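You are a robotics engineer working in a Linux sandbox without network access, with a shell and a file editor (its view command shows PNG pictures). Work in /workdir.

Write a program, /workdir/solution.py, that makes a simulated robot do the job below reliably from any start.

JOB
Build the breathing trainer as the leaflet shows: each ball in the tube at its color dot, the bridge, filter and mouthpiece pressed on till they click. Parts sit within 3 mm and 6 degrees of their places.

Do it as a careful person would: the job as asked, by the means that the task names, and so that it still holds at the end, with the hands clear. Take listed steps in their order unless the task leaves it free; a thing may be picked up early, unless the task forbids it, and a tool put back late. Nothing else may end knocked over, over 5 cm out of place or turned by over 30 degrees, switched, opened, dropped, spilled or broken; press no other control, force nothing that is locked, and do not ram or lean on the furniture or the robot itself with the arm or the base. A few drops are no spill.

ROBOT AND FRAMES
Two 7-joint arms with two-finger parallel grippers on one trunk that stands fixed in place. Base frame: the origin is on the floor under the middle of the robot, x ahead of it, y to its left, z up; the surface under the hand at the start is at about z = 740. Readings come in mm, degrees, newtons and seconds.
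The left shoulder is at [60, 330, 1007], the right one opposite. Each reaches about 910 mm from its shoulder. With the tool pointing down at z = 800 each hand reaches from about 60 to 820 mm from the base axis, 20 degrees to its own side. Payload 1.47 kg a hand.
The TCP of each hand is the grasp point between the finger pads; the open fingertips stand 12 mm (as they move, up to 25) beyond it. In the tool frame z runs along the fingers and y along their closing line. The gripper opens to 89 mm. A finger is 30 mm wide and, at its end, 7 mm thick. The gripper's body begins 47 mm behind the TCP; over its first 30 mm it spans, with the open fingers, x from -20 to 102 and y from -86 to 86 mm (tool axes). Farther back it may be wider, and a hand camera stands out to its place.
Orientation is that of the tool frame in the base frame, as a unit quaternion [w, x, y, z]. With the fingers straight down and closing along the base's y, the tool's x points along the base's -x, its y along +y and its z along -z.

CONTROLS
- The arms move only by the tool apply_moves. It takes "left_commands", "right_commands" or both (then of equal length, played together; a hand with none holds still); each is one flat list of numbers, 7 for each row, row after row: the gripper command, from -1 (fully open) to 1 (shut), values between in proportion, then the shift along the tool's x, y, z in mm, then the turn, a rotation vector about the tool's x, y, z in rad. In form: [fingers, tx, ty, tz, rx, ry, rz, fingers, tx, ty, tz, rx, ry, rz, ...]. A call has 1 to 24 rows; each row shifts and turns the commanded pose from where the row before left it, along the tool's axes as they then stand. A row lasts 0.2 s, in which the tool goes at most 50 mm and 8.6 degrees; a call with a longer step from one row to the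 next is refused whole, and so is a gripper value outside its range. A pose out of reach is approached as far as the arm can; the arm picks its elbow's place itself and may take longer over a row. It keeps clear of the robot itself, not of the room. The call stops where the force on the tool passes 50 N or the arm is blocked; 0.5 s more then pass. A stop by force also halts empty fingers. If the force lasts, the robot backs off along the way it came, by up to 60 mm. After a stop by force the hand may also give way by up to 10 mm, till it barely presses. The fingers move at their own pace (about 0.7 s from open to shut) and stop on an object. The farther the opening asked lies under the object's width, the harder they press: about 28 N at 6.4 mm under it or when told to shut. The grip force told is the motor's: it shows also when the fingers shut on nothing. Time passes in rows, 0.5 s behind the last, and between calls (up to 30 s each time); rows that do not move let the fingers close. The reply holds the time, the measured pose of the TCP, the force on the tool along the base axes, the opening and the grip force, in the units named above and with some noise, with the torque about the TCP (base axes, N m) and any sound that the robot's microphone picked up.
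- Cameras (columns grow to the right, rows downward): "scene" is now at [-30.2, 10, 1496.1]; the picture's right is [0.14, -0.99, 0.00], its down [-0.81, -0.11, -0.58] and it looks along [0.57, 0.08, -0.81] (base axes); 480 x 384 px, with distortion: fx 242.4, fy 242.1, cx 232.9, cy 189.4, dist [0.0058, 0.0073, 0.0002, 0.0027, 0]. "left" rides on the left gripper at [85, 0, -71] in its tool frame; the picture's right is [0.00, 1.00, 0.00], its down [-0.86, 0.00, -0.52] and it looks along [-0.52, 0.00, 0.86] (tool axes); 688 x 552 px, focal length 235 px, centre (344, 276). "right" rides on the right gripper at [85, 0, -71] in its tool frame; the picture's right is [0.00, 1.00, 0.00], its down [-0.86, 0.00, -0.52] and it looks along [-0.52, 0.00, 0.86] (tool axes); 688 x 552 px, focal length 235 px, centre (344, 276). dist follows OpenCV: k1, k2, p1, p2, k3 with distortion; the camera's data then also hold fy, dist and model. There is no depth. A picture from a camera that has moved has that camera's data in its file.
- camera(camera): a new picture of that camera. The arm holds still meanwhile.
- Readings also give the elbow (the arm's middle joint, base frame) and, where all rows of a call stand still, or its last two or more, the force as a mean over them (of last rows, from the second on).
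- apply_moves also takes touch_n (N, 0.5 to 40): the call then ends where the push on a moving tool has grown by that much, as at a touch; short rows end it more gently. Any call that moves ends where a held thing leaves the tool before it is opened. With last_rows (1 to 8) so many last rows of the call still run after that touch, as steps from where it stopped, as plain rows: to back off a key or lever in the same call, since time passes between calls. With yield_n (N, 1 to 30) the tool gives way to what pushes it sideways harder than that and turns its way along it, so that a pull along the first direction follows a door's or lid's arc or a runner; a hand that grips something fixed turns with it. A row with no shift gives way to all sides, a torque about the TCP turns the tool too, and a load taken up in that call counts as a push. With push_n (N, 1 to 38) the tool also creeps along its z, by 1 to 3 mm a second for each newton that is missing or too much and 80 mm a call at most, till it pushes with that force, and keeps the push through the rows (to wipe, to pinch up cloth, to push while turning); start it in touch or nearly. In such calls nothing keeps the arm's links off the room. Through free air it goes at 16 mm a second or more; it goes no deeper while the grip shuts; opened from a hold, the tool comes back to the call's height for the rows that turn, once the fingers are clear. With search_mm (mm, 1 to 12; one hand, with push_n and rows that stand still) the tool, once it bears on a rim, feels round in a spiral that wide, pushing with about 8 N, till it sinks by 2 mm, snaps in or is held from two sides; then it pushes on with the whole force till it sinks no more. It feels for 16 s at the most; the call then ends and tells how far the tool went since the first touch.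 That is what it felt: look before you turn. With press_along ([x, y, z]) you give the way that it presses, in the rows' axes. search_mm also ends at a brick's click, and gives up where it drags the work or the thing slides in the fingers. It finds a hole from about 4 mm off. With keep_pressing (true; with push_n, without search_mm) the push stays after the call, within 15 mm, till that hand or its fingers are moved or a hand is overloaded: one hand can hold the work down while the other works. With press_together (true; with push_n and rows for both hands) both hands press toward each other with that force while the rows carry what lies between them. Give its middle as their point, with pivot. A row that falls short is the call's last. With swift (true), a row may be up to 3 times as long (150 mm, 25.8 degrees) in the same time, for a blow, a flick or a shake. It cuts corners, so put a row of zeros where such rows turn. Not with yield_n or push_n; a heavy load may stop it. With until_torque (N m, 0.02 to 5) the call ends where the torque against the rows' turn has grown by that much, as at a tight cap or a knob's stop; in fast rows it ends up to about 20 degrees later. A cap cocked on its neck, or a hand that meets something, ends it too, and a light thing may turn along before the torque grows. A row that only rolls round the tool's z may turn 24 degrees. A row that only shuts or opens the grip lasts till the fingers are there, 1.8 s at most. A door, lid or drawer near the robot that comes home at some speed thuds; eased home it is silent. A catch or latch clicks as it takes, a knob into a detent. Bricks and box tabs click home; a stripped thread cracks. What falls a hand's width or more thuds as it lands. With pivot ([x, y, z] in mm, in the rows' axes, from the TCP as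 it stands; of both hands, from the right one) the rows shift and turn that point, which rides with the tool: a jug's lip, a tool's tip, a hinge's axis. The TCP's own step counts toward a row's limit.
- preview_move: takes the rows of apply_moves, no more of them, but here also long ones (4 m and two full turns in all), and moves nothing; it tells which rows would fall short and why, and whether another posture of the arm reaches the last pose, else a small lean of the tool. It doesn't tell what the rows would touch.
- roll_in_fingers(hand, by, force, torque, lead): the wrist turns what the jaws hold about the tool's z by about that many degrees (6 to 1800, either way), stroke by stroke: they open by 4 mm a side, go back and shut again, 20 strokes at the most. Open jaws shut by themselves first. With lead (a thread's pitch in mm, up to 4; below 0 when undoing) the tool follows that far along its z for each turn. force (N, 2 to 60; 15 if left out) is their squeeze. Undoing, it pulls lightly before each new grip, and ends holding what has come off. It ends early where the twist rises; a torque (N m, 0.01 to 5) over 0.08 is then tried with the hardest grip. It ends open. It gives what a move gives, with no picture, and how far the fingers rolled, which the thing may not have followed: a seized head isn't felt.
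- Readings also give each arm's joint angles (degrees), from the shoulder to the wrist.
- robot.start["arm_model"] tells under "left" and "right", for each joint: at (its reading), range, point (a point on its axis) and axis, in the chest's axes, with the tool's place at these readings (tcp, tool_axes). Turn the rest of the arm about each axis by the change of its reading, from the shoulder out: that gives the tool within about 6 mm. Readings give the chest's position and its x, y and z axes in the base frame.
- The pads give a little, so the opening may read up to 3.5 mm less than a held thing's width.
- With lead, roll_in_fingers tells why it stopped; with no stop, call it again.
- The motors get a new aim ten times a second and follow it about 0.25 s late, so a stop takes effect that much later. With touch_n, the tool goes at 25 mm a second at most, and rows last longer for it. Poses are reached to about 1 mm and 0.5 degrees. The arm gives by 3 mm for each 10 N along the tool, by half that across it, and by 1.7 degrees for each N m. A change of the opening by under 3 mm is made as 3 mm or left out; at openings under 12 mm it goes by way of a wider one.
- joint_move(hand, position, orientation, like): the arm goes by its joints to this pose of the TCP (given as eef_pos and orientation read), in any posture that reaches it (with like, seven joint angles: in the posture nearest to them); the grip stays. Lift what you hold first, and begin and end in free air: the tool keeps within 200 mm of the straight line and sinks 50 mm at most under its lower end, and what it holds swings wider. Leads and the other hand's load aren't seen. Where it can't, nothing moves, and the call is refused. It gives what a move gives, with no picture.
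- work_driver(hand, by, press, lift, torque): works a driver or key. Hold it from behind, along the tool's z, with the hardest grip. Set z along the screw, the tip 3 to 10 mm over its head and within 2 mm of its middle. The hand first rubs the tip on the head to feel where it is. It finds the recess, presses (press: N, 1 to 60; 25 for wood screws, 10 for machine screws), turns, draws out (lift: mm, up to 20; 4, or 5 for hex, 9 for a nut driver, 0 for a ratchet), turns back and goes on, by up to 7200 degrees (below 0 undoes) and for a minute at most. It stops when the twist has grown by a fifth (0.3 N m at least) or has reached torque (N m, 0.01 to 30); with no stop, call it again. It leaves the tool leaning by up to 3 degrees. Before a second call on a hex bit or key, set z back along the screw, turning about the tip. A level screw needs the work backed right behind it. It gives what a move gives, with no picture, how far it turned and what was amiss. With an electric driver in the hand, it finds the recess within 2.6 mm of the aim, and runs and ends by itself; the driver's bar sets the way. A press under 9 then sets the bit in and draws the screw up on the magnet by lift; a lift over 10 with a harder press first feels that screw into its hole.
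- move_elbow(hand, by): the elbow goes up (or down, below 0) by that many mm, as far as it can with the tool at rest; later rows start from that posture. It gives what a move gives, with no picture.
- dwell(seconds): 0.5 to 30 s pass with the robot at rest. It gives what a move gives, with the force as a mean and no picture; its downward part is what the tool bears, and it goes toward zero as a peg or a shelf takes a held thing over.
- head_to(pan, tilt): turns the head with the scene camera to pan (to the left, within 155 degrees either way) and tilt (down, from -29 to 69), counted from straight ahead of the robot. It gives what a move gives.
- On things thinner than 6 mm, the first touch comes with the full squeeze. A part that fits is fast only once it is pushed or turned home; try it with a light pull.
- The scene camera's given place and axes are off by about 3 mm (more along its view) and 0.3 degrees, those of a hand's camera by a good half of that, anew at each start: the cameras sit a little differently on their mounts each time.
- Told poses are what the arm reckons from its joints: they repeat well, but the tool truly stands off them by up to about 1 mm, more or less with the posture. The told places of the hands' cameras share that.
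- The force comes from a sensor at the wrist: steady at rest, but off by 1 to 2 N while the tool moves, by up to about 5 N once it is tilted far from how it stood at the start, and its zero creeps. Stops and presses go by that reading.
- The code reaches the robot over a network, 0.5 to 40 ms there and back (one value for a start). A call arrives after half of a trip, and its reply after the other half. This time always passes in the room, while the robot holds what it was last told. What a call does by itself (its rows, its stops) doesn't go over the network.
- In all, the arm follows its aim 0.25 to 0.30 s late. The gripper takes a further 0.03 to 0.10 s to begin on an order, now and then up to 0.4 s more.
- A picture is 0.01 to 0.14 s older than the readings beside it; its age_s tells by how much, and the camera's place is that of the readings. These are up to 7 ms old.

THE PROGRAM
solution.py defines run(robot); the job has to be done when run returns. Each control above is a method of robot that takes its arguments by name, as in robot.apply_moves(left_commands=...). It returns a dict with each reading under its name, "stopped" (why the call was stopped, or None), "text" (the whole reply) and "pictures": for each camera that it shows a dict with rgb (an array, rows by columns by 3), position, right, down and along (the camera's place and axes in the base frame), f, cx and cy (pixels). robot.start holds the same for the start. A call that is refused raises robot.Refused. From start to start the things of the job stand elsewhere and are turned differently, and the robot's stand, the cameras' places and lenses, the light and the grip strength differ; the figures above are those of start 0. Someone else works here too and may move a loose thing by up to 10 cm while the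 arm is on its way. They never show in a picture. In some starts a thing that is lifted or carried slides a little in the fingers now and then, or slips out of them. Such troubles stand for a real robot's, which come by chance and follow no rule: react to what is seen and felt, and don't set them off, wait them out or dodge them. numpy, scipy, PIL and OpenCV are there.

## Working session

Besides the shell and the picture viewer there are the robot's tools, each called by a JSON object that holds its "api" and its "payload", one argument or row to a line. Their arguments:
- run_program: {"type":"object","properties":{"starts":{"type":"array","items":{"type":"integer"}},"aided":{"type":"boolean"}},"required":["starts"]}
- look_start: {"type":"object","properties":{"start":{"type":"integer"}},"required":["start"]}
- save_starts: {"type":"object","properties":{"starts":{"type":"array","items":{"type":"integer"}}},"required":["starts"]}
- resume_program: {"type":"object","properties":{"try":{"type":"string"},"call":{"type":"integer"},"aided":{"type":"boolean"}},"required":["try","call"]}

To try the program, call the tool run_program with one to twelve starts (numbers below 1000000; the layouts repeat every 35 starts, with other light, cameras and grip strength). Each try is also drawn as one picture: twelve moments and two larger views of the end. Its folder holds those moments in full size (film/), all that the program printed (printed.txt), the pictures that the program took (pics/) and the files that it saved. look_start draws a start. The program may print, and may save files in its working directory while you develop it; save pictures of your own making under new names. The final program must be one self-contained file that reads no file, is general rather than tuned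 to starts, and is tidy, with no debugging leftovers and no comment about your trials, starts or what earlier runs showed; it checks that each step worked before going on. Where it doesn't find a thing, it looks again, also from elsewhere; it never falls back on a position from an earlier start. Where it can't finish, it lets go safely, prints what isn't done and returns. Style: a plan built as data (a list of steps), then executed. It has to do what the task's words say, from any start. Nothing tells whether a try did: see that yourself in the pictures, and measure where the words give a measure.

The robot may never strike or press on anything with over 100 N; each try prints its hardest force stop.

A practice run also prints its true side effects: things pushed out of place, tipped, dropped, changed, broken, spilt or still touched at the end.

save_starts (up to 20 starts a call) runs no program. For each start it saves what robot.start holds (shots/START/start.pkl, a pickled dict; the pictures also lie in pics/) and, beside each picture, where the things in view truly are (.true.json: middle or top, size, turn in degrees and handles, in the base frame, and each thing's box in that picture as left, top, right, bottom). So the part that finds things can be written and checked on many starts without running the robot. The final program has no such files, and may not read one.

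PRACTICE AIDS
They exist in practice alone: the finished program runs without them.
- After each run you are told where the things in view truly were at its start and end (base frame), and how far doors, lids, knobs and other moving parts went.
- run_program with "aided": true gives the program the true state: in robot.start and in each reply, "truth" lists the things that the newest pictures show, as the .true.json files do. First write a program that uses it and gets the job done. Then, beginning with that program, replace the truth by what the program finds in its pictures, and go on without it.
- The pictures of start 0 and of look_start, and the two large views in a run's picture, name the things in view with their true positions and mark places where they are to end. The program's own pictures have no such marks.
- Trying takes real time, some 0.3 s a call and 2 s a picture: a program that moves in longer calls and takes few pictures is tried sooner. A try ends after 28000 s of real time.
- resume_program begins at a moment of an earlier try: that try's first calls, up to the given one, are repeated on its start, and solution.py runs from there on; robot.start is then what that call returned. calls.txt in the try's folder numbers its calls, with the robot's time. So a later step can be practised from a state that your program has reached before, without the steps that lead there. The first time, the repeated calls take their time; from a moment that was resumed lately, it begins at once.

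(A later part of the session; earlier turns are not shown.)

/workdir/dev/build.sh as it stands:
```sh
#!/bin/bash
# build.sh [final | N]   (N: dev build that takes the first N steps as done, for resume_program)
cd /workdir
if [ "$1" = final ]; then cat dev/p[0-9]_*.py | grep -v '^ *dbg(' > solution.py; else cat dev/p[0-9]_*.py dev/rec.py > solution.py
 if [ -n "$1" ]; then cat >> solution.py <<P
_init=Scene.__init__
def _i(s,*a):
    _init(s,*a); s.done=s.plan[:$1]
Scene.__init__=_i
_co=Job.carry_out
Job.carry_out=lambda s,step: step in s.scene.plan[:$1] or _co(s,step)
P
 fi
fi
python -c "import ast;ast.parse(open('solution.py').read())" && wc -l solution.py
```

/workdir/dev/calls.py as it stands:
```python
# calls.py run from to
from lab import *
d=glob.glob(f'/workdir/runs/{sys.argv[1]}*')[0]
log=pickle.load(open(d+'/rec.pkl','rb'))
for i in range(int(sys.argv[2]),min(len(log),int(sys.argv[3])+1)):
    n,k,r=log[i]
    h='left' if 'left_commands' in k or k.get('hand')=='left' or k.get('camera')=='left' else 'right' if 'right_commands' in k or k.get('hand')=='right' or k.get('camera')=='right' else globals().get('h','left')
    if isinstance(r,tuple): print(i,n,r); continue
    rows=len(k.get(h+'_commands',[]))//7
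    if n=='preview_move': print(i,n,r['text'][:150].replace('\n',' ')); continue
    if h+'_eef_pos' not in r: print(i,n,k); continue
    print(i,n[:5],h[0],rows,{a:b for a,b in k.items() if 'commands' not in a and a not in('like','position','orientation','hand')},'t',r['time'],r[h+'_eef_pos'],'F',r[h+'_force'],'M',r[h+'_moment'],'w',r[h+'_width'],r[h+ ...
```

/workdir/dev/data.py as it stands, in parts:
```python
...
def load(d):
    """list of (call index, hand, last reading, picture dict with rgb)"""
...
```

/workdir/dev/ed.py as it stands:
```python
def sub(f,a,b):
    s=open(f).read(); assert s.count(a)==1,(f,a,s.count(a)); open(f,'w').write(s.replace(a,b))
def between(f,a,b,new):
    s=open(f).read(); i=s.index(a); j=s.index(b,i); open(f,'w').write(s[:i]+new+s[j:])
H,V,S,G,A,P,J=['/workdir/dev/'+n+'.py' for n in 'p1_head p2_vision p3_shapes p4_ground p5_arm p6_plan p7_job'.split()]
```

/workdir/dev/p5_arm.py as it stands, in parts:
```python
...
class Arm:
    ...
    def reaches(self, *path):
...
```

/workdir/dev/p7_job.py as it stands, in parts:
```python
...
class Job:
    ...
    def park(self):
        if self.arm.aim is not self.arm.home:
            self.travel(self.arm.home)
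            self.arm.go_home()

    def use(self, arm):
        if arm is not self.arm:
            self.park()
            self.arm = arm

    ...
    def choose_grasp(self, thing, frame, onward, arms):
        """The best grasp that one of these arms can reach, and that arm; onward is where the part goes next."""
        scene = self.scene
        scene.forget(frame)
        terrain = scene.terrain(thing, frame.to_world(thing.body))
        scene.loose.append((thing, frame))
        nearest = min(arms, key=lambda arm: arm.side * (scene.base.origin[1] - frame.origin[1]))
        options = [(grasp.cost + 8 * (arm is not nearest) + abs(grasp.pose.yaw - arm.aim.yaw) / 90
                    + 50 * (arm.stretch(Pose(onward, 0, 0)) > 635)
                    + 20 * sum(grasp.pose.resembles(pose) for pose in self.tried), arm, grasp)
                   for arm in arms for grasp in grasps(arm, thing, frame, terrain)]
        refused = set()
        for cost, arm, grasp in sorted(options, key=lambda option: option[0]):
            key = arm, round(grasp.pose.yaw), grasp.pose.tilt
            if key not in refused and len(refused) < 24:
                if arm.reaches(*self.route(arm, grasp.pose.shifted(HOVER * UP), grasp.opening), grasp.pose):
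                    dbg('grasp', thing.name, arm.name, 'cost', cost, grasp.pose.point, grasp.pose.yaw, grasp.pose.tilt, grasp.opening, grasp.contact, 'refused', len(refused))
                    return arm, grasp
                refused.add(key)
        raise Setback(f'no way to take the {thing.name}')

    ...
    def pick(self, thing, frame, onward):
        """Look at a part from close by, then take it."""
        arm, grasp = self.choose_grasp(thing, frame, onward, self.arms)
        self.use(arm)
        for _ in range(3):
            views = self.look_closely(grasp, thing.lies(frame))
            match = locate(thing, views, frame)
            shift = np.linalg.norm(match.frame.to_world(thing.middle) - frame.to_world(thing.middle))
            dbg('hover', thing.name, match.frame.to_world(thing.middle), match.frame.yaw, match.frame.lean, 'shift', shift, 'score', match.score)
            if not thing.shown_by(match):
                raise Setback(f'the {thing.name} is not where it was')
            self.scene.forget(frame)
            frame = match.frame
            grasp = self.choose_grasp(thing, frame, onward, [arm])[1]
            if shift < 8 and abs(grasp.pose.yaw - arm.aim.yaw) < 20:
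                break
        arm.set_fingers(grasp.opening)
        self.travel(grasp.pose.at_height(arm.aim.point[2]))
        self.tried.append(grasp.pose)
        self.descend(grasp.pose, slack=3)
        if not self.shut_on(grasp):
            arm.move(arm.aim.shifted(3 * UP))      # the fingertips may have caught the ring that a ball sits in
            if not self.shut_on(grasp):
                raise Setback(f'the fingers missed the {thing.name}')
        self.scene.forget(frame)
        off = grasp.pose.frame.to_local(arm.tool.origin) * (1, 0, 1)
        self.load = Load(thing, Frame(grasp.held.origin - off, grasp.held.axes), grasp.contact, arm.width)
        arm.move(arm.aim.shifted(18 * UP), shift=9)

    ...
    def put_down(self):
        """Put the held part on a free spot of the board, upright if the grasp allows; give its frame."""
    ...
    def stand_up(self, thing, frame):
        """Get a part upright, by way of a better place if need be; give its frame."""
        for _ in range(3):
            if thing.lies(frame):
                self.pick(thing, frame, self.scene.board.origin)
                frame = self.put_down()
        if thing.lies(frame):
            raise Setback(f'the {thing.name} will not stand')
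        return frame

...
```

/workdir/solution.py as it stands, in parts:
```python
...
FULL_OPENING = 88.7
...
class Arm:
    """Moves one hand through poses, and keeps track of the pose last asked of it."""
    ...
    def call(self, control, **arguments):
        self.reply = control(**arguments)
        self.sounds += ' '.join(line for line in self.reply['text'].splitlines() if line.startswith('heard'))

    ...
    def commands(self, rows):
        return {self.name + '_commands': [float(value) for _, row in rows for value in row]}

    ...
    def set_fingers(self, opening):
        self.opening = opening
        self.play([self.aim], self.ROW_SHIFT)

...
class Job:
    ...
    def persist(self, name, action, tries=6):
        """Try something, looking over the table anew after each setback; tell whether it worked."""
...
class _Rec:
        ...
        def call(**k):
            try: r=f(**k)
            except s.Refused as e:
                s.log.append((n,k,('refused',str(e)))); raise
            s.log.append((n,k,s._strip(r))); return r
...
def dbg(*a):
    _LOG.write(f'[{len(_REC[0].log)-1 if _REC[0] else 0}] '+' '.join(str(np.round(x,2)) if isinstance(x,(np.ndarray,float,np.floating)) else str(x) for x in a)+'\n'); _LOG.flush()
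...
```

View /tmp/m.png

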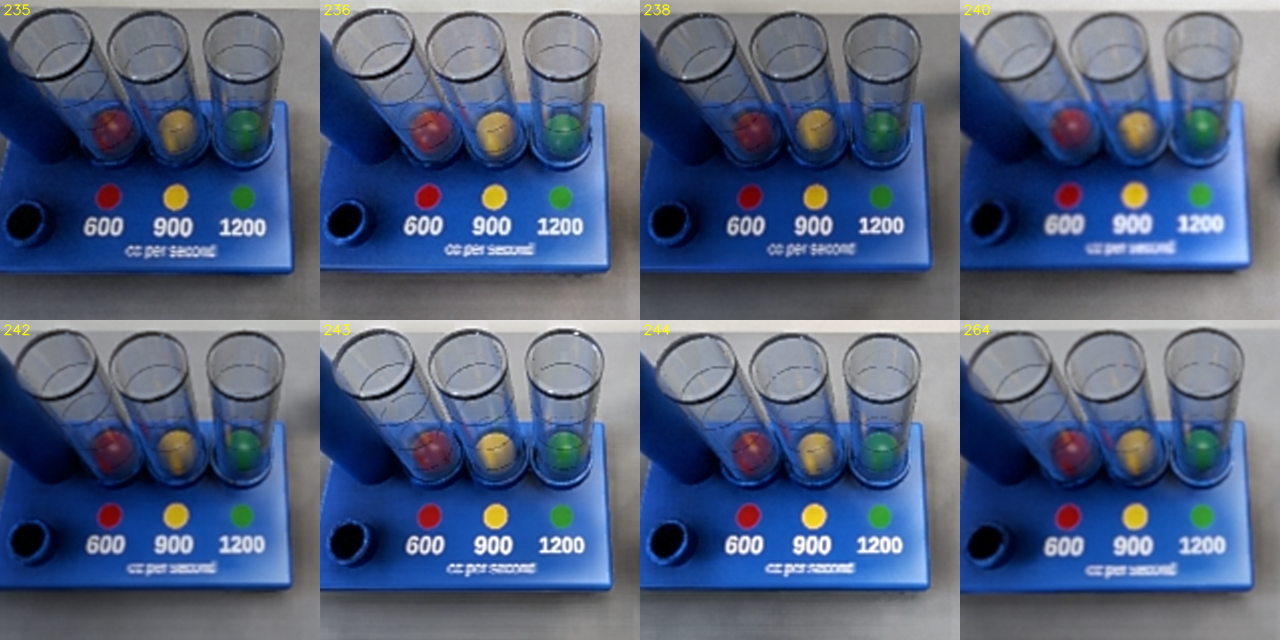

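```bash
cd /workdir && grep -v "found\|push\|in hand\|thread" runs/025_start235/dbg.txt | awk '/seated tube at the red/{print; exit} {print}' | cut -c1-150 | grep -v "survey\|base \|hover\|eased"; dev/py dev/calls.py 025_start235 58 62 | cut -c1-420
```

```text
[3] overview [400.3  -86.94 749.  ] 0.37 [379.99 -87.21 749.  ] 0.59
[3] leaflet [ 619.57 -153.08  740.  ] 14.68 0.87
[6] travel left [ 319.99   22.79 1000.  ] 35.0 0 [  15.5  -16.2   31.1  125.7    8.7   68.8 -102.5]
[10] travel left [ 379.99  172.79 1000.  ] 35.0 0 [   7.7  -24.    15.8  134.     7.    69.4 -125.5]
[12] lens left [ 3.21  1.   -5.02]
[13] travel left [ 350.  360. 1050.] 60 0 [  -5.9  -37.    -0.1  135.9    0.1   81.  -125.9]
[17] travel right [ 319.99 -197.21 1000.  ] -35.0 0 [  11.2  -37.9   13.   143.7    7.9   73.7 -125.6]
[21] travel right [ 379.99 -347.21 1000.  ] -35.0 0 [   1.8  -30.5   -4.2  139.6   -2.1   70.9 -146.1]
[23] lens right [ 0.79  0.61 -0.82]
[24] grasp mouthpiece right cost 39.61 [ 477.94 -384.47  770.54] -324.89 35 40 [ 5.41  0.   18.2 ] refused 0
[27] travel right [ 452.06 -347.66  822.16] -324.89 35 [-21.   -5.3  14.8 155.2  84.9  23.9  60.4]
[30] travel right [ 477.94 -384.47  822.16] -324.89 35 [-29.4   0.3  16.9 148.9  78.3  25.4  61.1]
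[33] grasp mouthpiece right cost 15.95 [ 468.59 -390.36  770.  ] -146.58 -55 40 [-9.81  0.   17.5 ] refused 0
[36] travel right [ 443.8  -352.8   819.98] -146.58 -55 [-56.1  27.   13.7 157.8 -73.  -50.2  -6.9]
[39] travel right [ 468.59 -390.36  819.98] -146.58 -55 [-57.2  30.2  12.5 147.4 -81.8 -48.4   2.6]
[42] grasp mouthpiece right cost 1.25 [ 469.12 -390.74  769.5 ] -147.09 -45 40 [-7.22  0.   17.13] refused 0
[44] travel right [ 469.12 -390.74  821.48] -147.09 -45 [-53.7  21.7  12.6 145.3 -89.9 -38.3  19.1]
[46] closed 24.8 [-0.62 -0.16  1.2 ] [-0.1  0.1  0.1]
[48] spot True [ 408.64 -284.82  791.5 ] -90.0 47.98 7.05
[50] travel right [ 408.64 -266.03  822.65] -90.0 47.98 [  77.7   62.5  -61.6  103.1 -170.2  -61.9  107.6]
[55] down [ 0.19  0.55 -0.4 ] [-0.6  0.3  1.3]
[81] grasp tube right cost 8.54 [384.35  41.33 852.76] -45.0 0 44 [ 0.    0.   11.76] refused 21
[83] travel right [384.35  41.33 897.76] -45.0 0 [  78.6   49.9  -57.5   76.5 -138.5  -75.7   65.9]
[86] grasp tube right cost 0.05 [385.16  42.45 852.76] -45.0 0 44 [ 0.    0.   11.76] refused 0
[88] travel right [385.16  42.45 897.8 ] -45.0 0 [  78.4   50.1  -57.4   76.2 -138.3  -75.6   65.8]
[90] closed 27.2 [ 0.34  0.35 -0.26] [-0.1  0.2  0.5]
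[91] stance [np.float64(3.4679149988135096), np.float64(4.874863483039356)]
[93] SETBACK the right arm fell short
[95] spot True [ 468.64 -204.82  801.5 ] -60.0 0.0 7.9
[97] spot True [ 468.64 -204.82  801.5 ] -60.0 0.0 6.32
[98] travel right [ 468.63 -204.81  872.5 ] -60.0 0.0 [  58.5   40.1  -62.4  100.8 -140.6  -64.3   42.9]
[103] down [0.11 0.03 0.15] [-0.1 -0.1  0.5]
[110] travel right [ 328.64 -189.82 1000.  ] -35.0 0 [ 123.5   20.1 -112.2  117.8 -160.   -70.6   38.5]
[114] travel right [ 388.64 -339.82 1000.  ] -35.0 0 [  76.3   18.1  -92.9  110.6 -161.2  -71.7   11.7]
[117] travel right [ 350. -360. 1050.] -60 0 [  87.5   26.3 -117.   112.4 -156.6  -81.    24.1]
[121] travel left [ 328.64   30.18 1000.  ] 35.0 0 [  13.2  -16.8   31.3  126.     9.4   68.5 -104.9]
[125] travel left [ 388.64  180.18 1000.  ] 35.0 0 [   5.4  -23.    16.9  133.     6.9   69.6 -126.4]
[128] grasp tube left cost 0.21 [502.5    9.06 852.76] 45.0 0 44 [ 0.    0.   11.76] refused 0
[130] travel left [502.5    9.06 897.76] 45.0 0 [ 13.   20.1  25.6 104.8 -10.2  57.3 -92. ]
[133] grasp tube left cost 0.1 [501.86   9.41 852.76] 45.0 0 44 [ 0.    0.   11.76] refused 0
[135] travel left [501.86   9.41 898.1 ] 45.0 0 [ 13.   19.8  25.7 105.2 -10.1  57.2 -92.3]
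[137] closed 27.6 [-0.76  0.29  0.84] [ 0.2 -0.2  0.3]
[138] stance [np.float64(1.5843287909328063), np.float64(2.989858835727256)]
[139] travel left [359.74 -62.82 988.6 ] 89.93 0.0 [ 22.9   4.1  30.6 109.   -2.2  67.4 -36. ]
[158] seated tube at the red dot [0.24 0.08 0.  ] 0.0 0.29
58 apply r 1 {} t 95.2 [408.5, -265.0, 802.8] F [-0.6, -0.1, 0.8] M [0.09, -0.06, 0.07] w 53.2 0.2  
59 apply r 3 {} t 96.3 [409.1, -265.0, 833.2] F [-0.6, -0.1, 0.7] M [0.08, -0.07, 0.08] w 53.2 0.0  
60 preview_move left hand would fall short: row 2, 3, 4 (row 2: the arm would meet the other arm; short by 26.0 mm and 0.0 degrees; no clear posture reaches the last 
61 preview_move left hand would fall short: row 2, 3, 4 (row 2: the arm would meet the other arm; short by 27.0 mm and 1.0 degrees; no clear posture reaches the last 
62 preview_move left hand would fall short: row 2, 3, 4 (row 2: the arm would meet the other arm; short by 56.0 mm and 2.0 degrees; no clear posture reaches the last 
```

```bash
cd /workdir/dev && python - <<'E'
from ed import *
sub(J,'''            if key not in refused and len(refused) < 24:
                if arm.reaches(''','''            if key not in refused and len(refused) < 24:
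                self.use(arm)
                if arm.reaches(''')
sub(J,'''        """The best grasp that one of these arms can reach, and that arm; onward is where the part goes next."""''',
'''        """The best grasp that one of these arms can reach, which is then in use; onward: where the part goes next."""''')
sub(J,'''                    return arm, grasp
''','''                    return grasp
''')
sub(J,'''        arm, grasp = self.choose_grasp(thing, frame, onward, self.arms)
        self.use(arm)
''','''        grasp = self.choose_grasp(thing, frame, onward, self.arms)
        arm = self.arm
''')
sub(J,'self.choose_grasp(thing, frame, onward, [arm])[1]','self.choose_grasp(thing, frame, onward, [arm])')
sub(J,'''                frame = self.put_down()
''','''                frame = self.put_down()
                self.park()     # this also undoes a flip of the wrist
''')
E
cd /workdir && dev/build.sh && cat > /tmp/a.py <<'E'
from lab import *
for d in sorted(glob.glob('/workdir/runs/02[345]_*')+glob.glob('/workdir/runs/019_*')):
    log=pickle.load(open(d+'/rec.pkl','rb')); low={}
    for i,e in enumerate(log):
        r=e[-1] if isinstance(e[-1],dict) else None
        if not r: continue
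        for h in ('left','right'):
            if h+'_elbow' in r:
                z=r[h+'_elbow'][2]
                if h not in low or z<low[h][0]: low[h]=(z,i,[round(v) for v in r[h+'_elbow']])
    print(d[-3:],*(f'{h[0]} {v[2]}@{v[1]}' for h,v in low.items()),end=' | ')
E
dev/py /tmp/a.py
```

```text
1721 solution.py
215 l [53, 534, 1224]@0 r [240, -238, 1226]@303 | 216 l [192, 279, 1269]@139 r [252, -287, 1230]@360 | 217 l [-75, 322, 1272]@1 r [-21, -156, 1234]@50 | 218 l [242, 209, 1209]@133 r [227, -333, 1253]@35 | 237 l [264, 271, 1215]@168 r [-75, -402, 1262]@51 | 219 l [35, 520, 1234]@0 r [14, -578, 1165]@51 | 220 l [236, 246, 1232]@140 r [214, -280, 1257]@35 | 221 l [111, 525, 1226]@0 r [314, -245, 1137]@29 | 222 l [196, 282, 1267]@140 r [320, -285, 1144]@35 | 223 l [216, 269, 1253]@134 r [139, -125, 1208]@36 | 224 l [-79, 302, 1268]@198 r [277, -295, 1207]@29 | 225 l [13, 531, 1221]@0 r [294, -297, 1188]@35 | 241 l [198, 183, 1226]@103 r [85, -612, 1100]@179 | 226 l [228, 223, 1228]@136 r [281, -338, 1206]@35 | 227 l [244, 212, 1209]@135 r [191, -514, 1201]@0 | 228 l [235, 245, 1232]@141 r [253, -285, 1229]@35 | 229 l [-149, 292, 1215]@393 r [-148, -313, 1219]@210 | 230 l [-5, 561, 1183]@274 r [-71, -426, 1256]@53 | 231 l [196, 285, 1268]@157 r [39, -67, 1145]@45 | 232 l [-54, 555, 1165]@182 r [-20, -108, 1189]@35 | 233 l [-5, 459, 1267]@0 r [267, -293, 1217]@29 | 235 l [221, 219, 1231]@218 r [152, -56, 1079]@55 | 236 l [220, 260, 1248]@135 r [27, -587, 1153]@360 | 238 l [237, 230, 1224]@150 r [266, -353, 1221]@35 | 240 l [226, 236, 1235]@134 r [260, -291, 1224]@36 | 242 l [-69, 282, 1271]@196 r [190, -241, 1259]@305 | 243 l [237, 229, 1224]@135 r [273, -386, 1208]@35 | 244 l [59, 489, 1259]@0 r [203, -252, 1256]@396 | 264 l [57, 533, 1225]@0 r [236, -235, 1228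]@300 | 
```

```bash
cd /workdir
cat > dev/drop.py <<'E'

# experiment: drop parts on purpose
_DROP=dict(kinds=KINDS, times=TIMES)
_jinit=Job.__init__
def _ji(s,robot):
    _jinit(s,robot); _DROP['job']=s; _DROP['rng']=np.random.default_rng(int(abs(robot.start['left_eef_pos'][0]*10)+robot.start['pictures']['scene']['rgb'].sum())%100000); _DROP['count']=Counter(); _DROP['left']=None
Job.__init__=_ji
_lu=Job.line_up
def _l(s,step):
    D=_DROP
    if step.thing.name.split()[-1] in D['kinds'] and D['count'][step.name]<D['times']:
        D['count'][step.name]+=1; D['left']=int(D['rng'].integers(2,22))
    try: return _lu(s,step)
    finally: D['left']=None
Job.line_up=_l
_play=Arm.play
def _pl(arm,path,shift,**o):
    D=_DROP
    if D['left'] is None: return _play(arm,path,shift,**o)
    rows=arm.rows(path,shift,arm.ROW_TURN)
    if len(rows)<=D['left']:
        D['left']-=len(rows); return _play(arm,path,shift,**o)
    n=D['left']; D['left']=None; rows=rows[:min(n+3,24)]
    for _,r in rows[n:]: r[0]=1-2*min(arm.width+16,FULL_OPENING)/FULL_OPENING
    arm.call(arm.robot.apply_moves,**arm.commands(rows)); arm.aim,arm.asked=rows[-1][0],rows[-1][0].frame
    arm.opening=min(arm.width+16,FULL_OPENING); arm.set_fingers(arm.opening)
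    dbg('DROP',D['job'].load.thing.name,'row',n,rows[min(n,len(rows)-1)][0].point-D['job'].scene.base.origin)
    arm.set_fingers(0)
    return 'dropped it on purpose'
Arm.play=_pl
def _r(s):
    s.persist('finding the kit', s.prepare); s.persist('standing parts up', s.steady_parts, 3)
    for step in s.scene.plan:
        if not s.persist(step.name, partial(s.carry_out, step), 2+_DROP['times']):
            print('not done:',step.name); dbg('FAILED',step.name); s.scene.done.append(step)
    s.park()
Job.run=_r
E
dev/build.sh && (echo "KINDS=('tube','ball','bridge','filter','mouthpiece'); TIMES=1"; cat dev/drop.py) >> solution.py
```

```text
1721 solution.py
```

{"api": "run_program", "payload": {
  "starts": [300,301,302,303,304,305],
  "aided": true
}}

```text
start 300: the program ran to its end; ended at 1407 s after 1041 calls; force stops 0; side effects: bt tube is still touched; picture: runs/026_start300/film.png
truly, at the start (base frame, mm): air tube middle [484.0, -30.0, 801.0], turned -146.0 degrees; float ball middle [325.0, -310.0, 760.0], turned 60.0 degrees; air tube middle [384.0, 115.0, 801.0], turned -117.0 degrees; float ball middle [271.0, 90.0, 760.0], turned 35.0 degrees; air tube middle [358.0, 45.0, 801.0], turned -143.0 degrees; float ball middle [285.0, -253.0, 760.0], turned -133.0 degrees; top bridge middle [305.0, -60.0, 759.0], turned -90.0 degrees; air filter middle [398.0, -282.0, 768.0], turned -78.0 degrees; hose mouthpiece middle [548.0, -352.0, 753.0], turned -66.0 degrees; timer battery middle [610.0, -467.0, 769.0], turned -90.0 degrees; day cup middle [530.0, -453.0, 755.0], turned -90.0 degrees; day cup middle [460.0, -474.0, 755.0], turned -90.0 degrees; battery block middle [610.0, -490.0, 749.0], turned -90.0 degrees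; timer battery middle [610.0, -513.0, 769.0], turned -90.0 degrees; day cup middle [530.0, -525.0, 755.0], turned -90.0 degrees; trainer base middle [408.0, -80.0, 809.0], turned -90.0 degrees
truly, at the end (base frame, mm): air tube middle [428.0, -97.0, 817.0], turned 16.0 degrees; float ball middle [430.0, -63.0, 776.0], turned -176.0 degrees; air tube middle [132.0, 261.0, 754.0], turned 160.0 degrees; float ball middle [389.0, -98.0, 776.0], turned 132.0 degrees; air tube middle [429.0, -63.0, 817.0], turned -112.0 degrees; float ball middle [429.0, -131.0, 776.0], turned -73.0 degrees; top bridge middle [317.0, -13.0, 765.0], turned -86.0 degrees; air filter middle [384.0, -29.0, 785.0], turned 174.0 degrees; hose mouthpiece middle [385.0, -28.0, 834.0], turned 89.0 degrees; day cup middle [460.0, -474.0, 755.0], turned -90.0 degrees; day cup middle [530.0, -453.0, 755.0], turned -90.0 degrees; day cup middle [461.0, -547.0, 755.0], turned -90.0 degrees; day cup middle [530.0, -525.0, 755.0], turned -90.0 degrees; timer battery middle [610.0, -467.0, 769.0], turned -90.0 degrees; trainer base middle [408.0, -80.0, 809.0], turned -90.0 degrees; day cup middle [460.0, -620.0, 755.0], turned -90.0 degrees
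tube at the red dot: the left arm dropped it on purpose
tube at the yellow dot: the left arm dropped it on purpose
tube at the green dot: the tube is not to be seen
tube at the green dot: the tube is not to be seen
tube at the green dot: the tube is not to be seen
not done: tube at the green dot
red ball in its tube: the right arm dropped it on purpose
yellow ball in its tube: the left arm dropped it on purpose
yellow ball in its tube: the yellow ball is not to be seen
yellow ball in its tube: the yellow ball is not to be seen
not done: yellow ball in its tube
bridge on the tubes: the left arm dropped it on purpose
bridge on the tubes: the bridge is not to be seen
bridge on the tubes: the bridge is not to be seen
not done: bridge on the tubes
filter on the port: the right arm dropped it on purpose
mouthpiece on the filter: the right arm dropped it on purpose

start 301: the program ran to its end; ended at 1442 s after 1075 calls; force stops 0; side effects: none; picture: runs/026_start301/film.png
truly, at the start (base frame, mm): air tube middle [501.0, 160.0, 801.0], turned 62.0 degrees; float ball middle [359.0, -201.0, 760.0], turned 105.0 degrees; air tube middle [420.0, 240.0, 801.0], turned -90.0 degrees; float ball middle [351.0, 206.0, 760.0], turned -110.0 degrees; air tube middle [375.0, 145.0, 801.0], turned -22.0 degrees; float ball middle [265.0, -155.0, 760.0], turned -150.0 degrees; top bridge middle [308.0, -34.0, 759.0], turned 89.0 degrees; air filter middle [417.0, -155.0, 768.0], turned -141.0 degrees; hose mouthpiece middle [481.0, -256.0, 757.0], turned 40.0 degrees; trainer base middle [408.0, 20.0, 809.0], turned -90.0 degrees; trainer kit board middle [390.0, 20.0, 750.0], turned -90.0 degrees; day cup middle [460.0, -374.0, 755.0], turned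 -90.0 degrees; day cup middle [530.0, -353.0, 755.0], turned -90.0 degrees; timer battery middle [610.0, -367.0, 769.0], turned -90.0 degrees; day cup middle [530.0, -425.0, 755.0], turned -90.0 degrees; breathing trainer leaflet middle [745.0, -36.0, 873.0], turned -102.0 degrees
truly, at the end (base frame, mm): air tube middle [428.0, 38.0, 817.0], turned 92.0 degrees; float ball middle [429.0, 38.0, 776.0], turned 111.0 degrees; air tube middle [236.0, 25.0, 760.0], turned -99.0 degrees; float ball middle [372.0, 109.0, 760.0], turned 164.0 degrees; air tube middle [428.0, 4.0, 817.0], turned 15.0 degrees; float ball middle [395.0, -32.0, 776.0], turned -105.0 degrees; top bridge middle [428.0, 21.0, 873.0], turned 90.0 degrees; air filter middle [276.0, -46.0, 769.0], turned 57.0 degrees; hose mouthpiece middle [471.0, -105.0, 791.0], turned 120.0 degrees; day cup middle [460.0, -374.0, 755.0], turned -90.0 degrees; day cup middle [460.0, -447.0, 755.0], turned -90.0 degrees; day cup middle [530.0, -353.0, 755.0], turned -90.0 degrees; day cup middle [530.0, -425.0, 755.0], turned -90.0 degrees; day cup middle [460.0, -520.0, 755.0], turned -90.0 degrees; day cup middle [530.0, -497.0, 755.0], turned -90.0 degrees; timer battery middle [610.0, -367.0, 769.0], turned -90.0 degrees
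tube at the red dot: something is in the way of the left hand
tube at the yellow dot: the left arm dropped it on purpose
tube at the green dot: the tube is not to be seen
tube at the green dot: the tube is not to be seen
tube at the green dot: the tube is not to be seen
not done: tube at the green dot
red ball in its tube: the right arm dropped it on purpose
yellow ball in its tube: the left arm dropped it on purpose
yellow ball in its tube: no way to take the yellow ball
yellow ball in its tube: no way to take the yellow ball
not done: yellow ball in its tube
green ball in its tube: something is in the way of the right hand
green ball in its tube: the green ball is not to be seen
green ball in its tube: the green ball is not to be seen
not done: green ball in its tube
bridge on the tubes: the right arm dropped it on purpose
bridge on the tubes: no way to take the bridge
filter on the port: the right arm dropped it on purpose
filter on the port: the filter is not to be seen
filter on the port: the filter is not to be seen
not done: filter on the port
mouthpiece on the filter: the right arm dropped it on purpose
mouthpiece on the filter: the filter is not where it was
mouthpiece on the filter: the filter is not where it was
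not done: mouthpiece on the filter

start 302: the program did not end by itself; ended at 304 s after 189 calls; force stops 0; side effects: none; picture: runs/026_start302/film.png
truly, at the start (base frame, mm): air tube middle [507.0, 249.0, 801.0], turned -115.0 degrees; float ball middle [240.0, -111.0, 751.0], turned -179.0 degrees; air tube middle [420.0, 290.0, 801.0], turned -90.0 degrees; float ball middle [260.0, 301.0, 760.0], turned 164.0 degrees; air tube middle [399.0, 180.0, 801.0], turned 35.0 degrees; float ball middle [287.0, -56.0, 760.0], turned 56.0 degrees; top bridge middle [277.0, 149.0, 759.0], turned 72.0 degrees; air filter middle [401.0, -95.0, 768.0], turned -134.0 degrees; hose mouthpiece middle [433.0, -176.0, 762.0], turned -175.0 degrees; trainer base middle [408.0, 70.0, 809.0], turned -90.0 degrees; breathing trainer leaflet middle [736.0, 74.0, 873.0], turned -107.0 degrees; trainer kit board middle [390.0, 70.0, 750.0], turned -90.0 degrees; day cup middle [530.0, -303.0, 755.0], turned -90.0 degrees; timer battery middle [610.0, -317.0, 769.0], turned -90.0 degrees; day cup middle [460.0, -324.0, 755.0], turned -90.0 degrees; battery block middle [610.0, -340.0, 749.0], turned -90.0 degrees
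truly, at the end (base frame, mm): air tube middle [469.0, 286.0, 801.0], turned -115.0 degrees; float ball middle [240.0, -111.0, 751.0], turned -179.0 degrees; air tube middle [420.0, 290.0, 801.0], turned -90.0 degrees; float ball middle [260.0, 301.0, 760.0], turned 164.0 degrees; air tube middle [284.0, 69.0, 763.0], turned 108.0 degrees; float ball middle [287.0, -56.0, 760.0], turned 56.0 degrees; top bridge middle [277.0, 149.0, 759.0], turned 72.0 degrees; air filter middle [401.0, -95.0, 768.0], turned -134.0 degrees; hose mouthpiece middle [471.0, -73.0, 791.0], turned 150.0 degrees; day cup middle [460.0, -324.0, 755.0], turned -90.0 degrees; day cup middle [530.0, -303.0, 755.0], turned -90.0 degrees; day cup middle [460.0, -397.0, 755.0], turned -90.0 degrees; day cup middle [530.0, -375.0, 755.0], turned -90.0 degrees; timer battery middle [610.0, -317.0, 769.0], turned -90.0 degrees; trainer base middle [410.0, 72.0, 809.0], turned -88.0 degrees; timer battery middle [610.0, -363.0, 769.0], turned -90.0 degrees
tube at the red dot: the left arm dropped it on purpose
tube at the red dot: the tube does not go in

start 303: the program ran to its end; ended at 1463 s after 1128 calls; force stops 0; side effects: bt red on the floor; bt yellow on the floor; bt filter is still touched; bt mouth is still touched; picture: runs/026_start303/film.png
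truly, at the start (base frame, mm): air tube middle [486.0, 136.0, 801.0], turned 106.0 degrees; float ball middle [262.0, -253.0, 751.0], turned 163.0 degrees; air tube middle [420.0, 240.0, 801.0], turned -90.0 degrees; float ball middle [291.0, 202.0, 760.0], turned -47.0 degrees; air tube middle [375.0, 170.0, 801.0], turned -90.0 degrees; float ball middle [314.0, -89.0, 760.0], turned 72.0 degrees; top bridge middle [303.0, 66.0, 759.0], turned 72.0 degrees; air filter middle [405.0, -120.0, 768.0], turned -90.0 degrees; hose mouthpiece middle [520.0, -167.0, 761.0], turned -85.0 degrees; trainer base middle [408.0, 20.0, 809.0], turned -90.0 degrees; trainer kit board middle [390.0, 20.0, 750.0], turned -90.0 degrees; day cup middle [460.0, -374.0, 755.0], turned -90.0 degrees; breathing trainer leaflet middle [733.0, -64.0, 873.0], turned -105.0 degrees; day cup middle [530.0, -353.0, 755.0], turned -90.0 degrees
truly, at the end (base frame, mm): air tube middle [429.0, 2.0, 817.0], turned -32.0 degrees; air tube middle [443.0, -170.0, 763.0], turned 100.0 degrees; air tube middle [430.0, 36.0, 817.0], turned -55.0 degrees; float ball middle [430.0, -35.0, 776.0], turned 163.0 degrees; top bridge middle [429.0, 19.0, 873.0], turned 90.0 degrees; air filter middle [175.0, 17.0, 746.0], turned -75.0 degrees; hose mouthpiece middle [172.0, -70.0, 714.0], turned -144.0 degrees; day cup middle [460.0, -374.0, 755.0], turned -90.0 degrees; day cup middle [460.0, -447.0, 755.0], turned -90.0 degrees; day cup middle [530.0, -353.0, 755.0], turned -90.0 degrees; day cup middle [530.0, -425.0, 755.0], turned -90.0 degrees; day cup middle [460.0, -520.0, 755.0], turned -90.0 degrees; day cup middle [530.0, -497.0, 755.0], turned -90.0 degrees; timer battery middle [610.0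, -367.0, 769.0], turned -90.0 degrees; timer battery middle [610.0, -413.0, 769.0], turned -90.0 degrees; battery block middle [610.0, -390.0, 749.0], turned -90.0 degrees
tube at the red dot: the left arm dropped it on purpose
tube at the yellow dot: something is in the way of the left hand
tube at the green dot: the tube is not to be seen
tube at the green dot: the tube is not to be seen
tube at the green dot: the right arm dropped it on purpose
not done: tube at the green dot
red ball in its tube: the right arm dropped it on purpose
red ball in its tube: the red ball is not to be seen
red ball in its tube: the red ball is not to be seen
not done: red ball in its tube
yellow ball in its tube: the left arm dropped it on purpose
yellow ball in its tube: the yellow ball is not to be seen
yellow ball in its tube: the yellow ball is not to be seen
not done: yellow ball in its tube
bridge on the tubes: the left arm dropped it on purpose
filter on the port: something is in the way of the right hand
filter on the port: something is in the way of the right hand
filter on the port: the filter is not to be seen
not done: filter on the port
mouthpiece on the filter: the right arm dropped it on purpose
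mouthpiece on the filter: the mouthpiece is not to be seen
mouthpiece on the filter: the mouthpiece is not to be seen
not done: mouthpiece on the filter

start 304: the program did not end by itself; ended at 461 s after 296 calls; force stops 0; side effects: none; picture: runs/026_start304/film.png
truly, at the start (base frame, mm): air tube middle [634.0, 59.0, 754.0], turned -92.0 degrees; float ball middle [377.0, -289.0, 760.0], turned -123.0 degrees; air tube middle [470.0, 190.0, 801.0], turned -90.0 degrees; float ball middle [322.0, 169.0, 760.0], turned -148.0 degrees; air tube middle [394.0, 137.0, 801.0], turned 114.0 degrees; float ball middle [368.0, -145.0, 760.0], turned 32.0 degrees; top bridge middle [355.0, -10.0, 759.0], turned -90.0 degrees; air filter middle [455.0, -170.0, 768.0], turned -90.0 degrees; hose mouthpiece middle [608.0, -197.0, 758.0], turned 37.0 degrees; trainer base middle [458.0, -30.0, 809.0], turned -90.0 degrees; trainer kit board middle [440.0, -30.0, 750.0], turned -90.0 degrees; day cup middle [510.0, -424.0, 755.0], turned -90.0 degrees; day cup middle [580.0, -403.0, 755.0], turned -90.0 degrees; breathing trainer leaflet middle [812.0, 50.0, 873.0], turned -99.0 degrees; timer battery middle [660.0, -417.0, 769.0], turned -90.0 degrees
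truly, at the end (base frame, mm): air tube middle [1025.0, -299.0, 754.0], turned 179.0 degrees; float ball middle [377.0, -289.0, 760.0], turned -123.0 degrees; air tube middle [477.0, 145.0, 801.0], turned -89.0 degrees; float ball middle [322.0, 169.0, 760.0], turned -148.0 degrees; air tube middle [478.0, -14.0, 817.0], turned 54.0 degrees; float ball middle [368.0, -145.0, 760.0], turned 32.0 degrees; top bridge middle [355.0, -10.0, 759.0], turned -90.0 degrees; air filter middle [455.0, -170.0, 768.0], turned -90.0 degrees; hose mouthpiece middle [419.0, -214.0, 791.0], turned -28.0 degrees; trainer base middle [458.0, -30.0, 809.0], turned -90.0 degrees; trainer kit board middle [440.0, -30.0, 750.0], turned -90.0 degrees
tube at the red dot: the right arm dropped it on purpose
tube at the yellow dot: the left arm dropped it on purpose

start 305: the program ran to its end; ended at 1367 s after 956 calls; force stops 0; side effects: none; picture: runs/026_start305/film.png
truly, at the start (base frame, mm): air tube middle [502.0, 9.0, 801.0], turned -142.0 degrees; float ball middle [243.0, -257.0, 751.0], turned -93.0 degrees; air tube middle [420.0, 140.0, 801.0], turned -90.0 degrees; float ball middle [290.0, 151.0, 760.0], turned 73.0 degrees; air tube middle [385.0, 41.0, 801.0], turned -59.0 degrees; float ball middle [347.0, -289.0, 760.0], turned 97.0 degrees; top bridge middle [276.0, -99.0, 759.0], turned 132.0 degrees; air filter middle [405.0, -220.0, 768.0], turned -90.0 degrees; hose mouthpiece middle [479.0, -385.0, 753.0], turned -57.0 degrees; trainer base middle [408.0, -80.0, 809.0], turned -90.0 degrees; trainer kit board middle [390.0, -80.0, 750.0], turned -90.0 degrees; day cup middle [460.0, -474.0, 755.0], turned -90.0 degrees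; day cup middle [530.0, -453.0, 755.0], turned -90.0 degrees; breathing trainer leaflet middle [722.0, -117.0, 873.0], turned -75.0 degrees; timer battery middle [610.0, -467.0, 769.0], turned -90.0 degrees; day cup middle [460.0, -547.0, 755.0], turned -90.0 degrees
truly, at the end (base frame, mm): air tube middle [430.0, -63.0, 817.0], turned -111.0 degrees; float ball middle [429.0, -62.0, 776.0], turned 8.0 degrees; air tube middle [384.0, -160.0, 778.0], turned 138.0 degrees; float ball middle [403.0, -76.0, 776.0], turned -70.0 degrees; air tube middle [229.0, 32.0, 759.0], turned -75.0 degrees; float ball middle [432.0, -133.0, 776.0], turned 116.0 degrees; top bridge middle [430.0, -79.0, 873.0], turned 90.0 degrees; air filter middle [386.0, -28.0, 785.0], turned -177.0 degrees; hose mouthpiece middle [386.0, -29.0, 834.0], turned -91.0 degrees; day cup middle [460.0, -474.0, 755.0], turned -90.0 degrees; day cup middle [530.0, -453.0, 755.0], turned -90.0 degrees; day cup middle [460.0, -547.0, 755.0], turned -90.0 degrees; day cup middle [530.0, -525.0, 755.0], turned -90.0 degrees; timer battery middle [610.0, -467.0, 769.0], turned -90.0 degrees; trainer base middle [410.0, -79.0, 809.0], turned -90.0 degrees; day cup middle [460.0, -620.0, 755.0], turned -90.0 degrees
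tube at the red dot: something is in the way of the left hand
tube at the yellow dot: something is in the way of the left hand
tube at the yellow dot: the tube is not to be seen
tube at the yellow dot: the tube is not to be seen
not done: tube at the yellow dot
tube at the green dot: the left arm stopped in row 24 (left hand): the held thing left the tool; the commanded pose is now the measured one
tube at the green dot: the tube is not to be seen
tube at the green dot: the tube is not to be seen
not done: tube at the green dot
red ball in its tube: the right arm dropped it on purpose
yellow ball in its tube: the left arm dropped it on purpose
yellow ball in its tube: the yellow ball is not to be seen
yellow ball in its tube: the yellow ball is not to be seen
not done: yellow ball in its tube
bridge on the tubes: the right arm dropped it on purpose
filter on the port: the right arm dropped it on purpose
mouthpiece on the filter: something is in the way of the right hand
```

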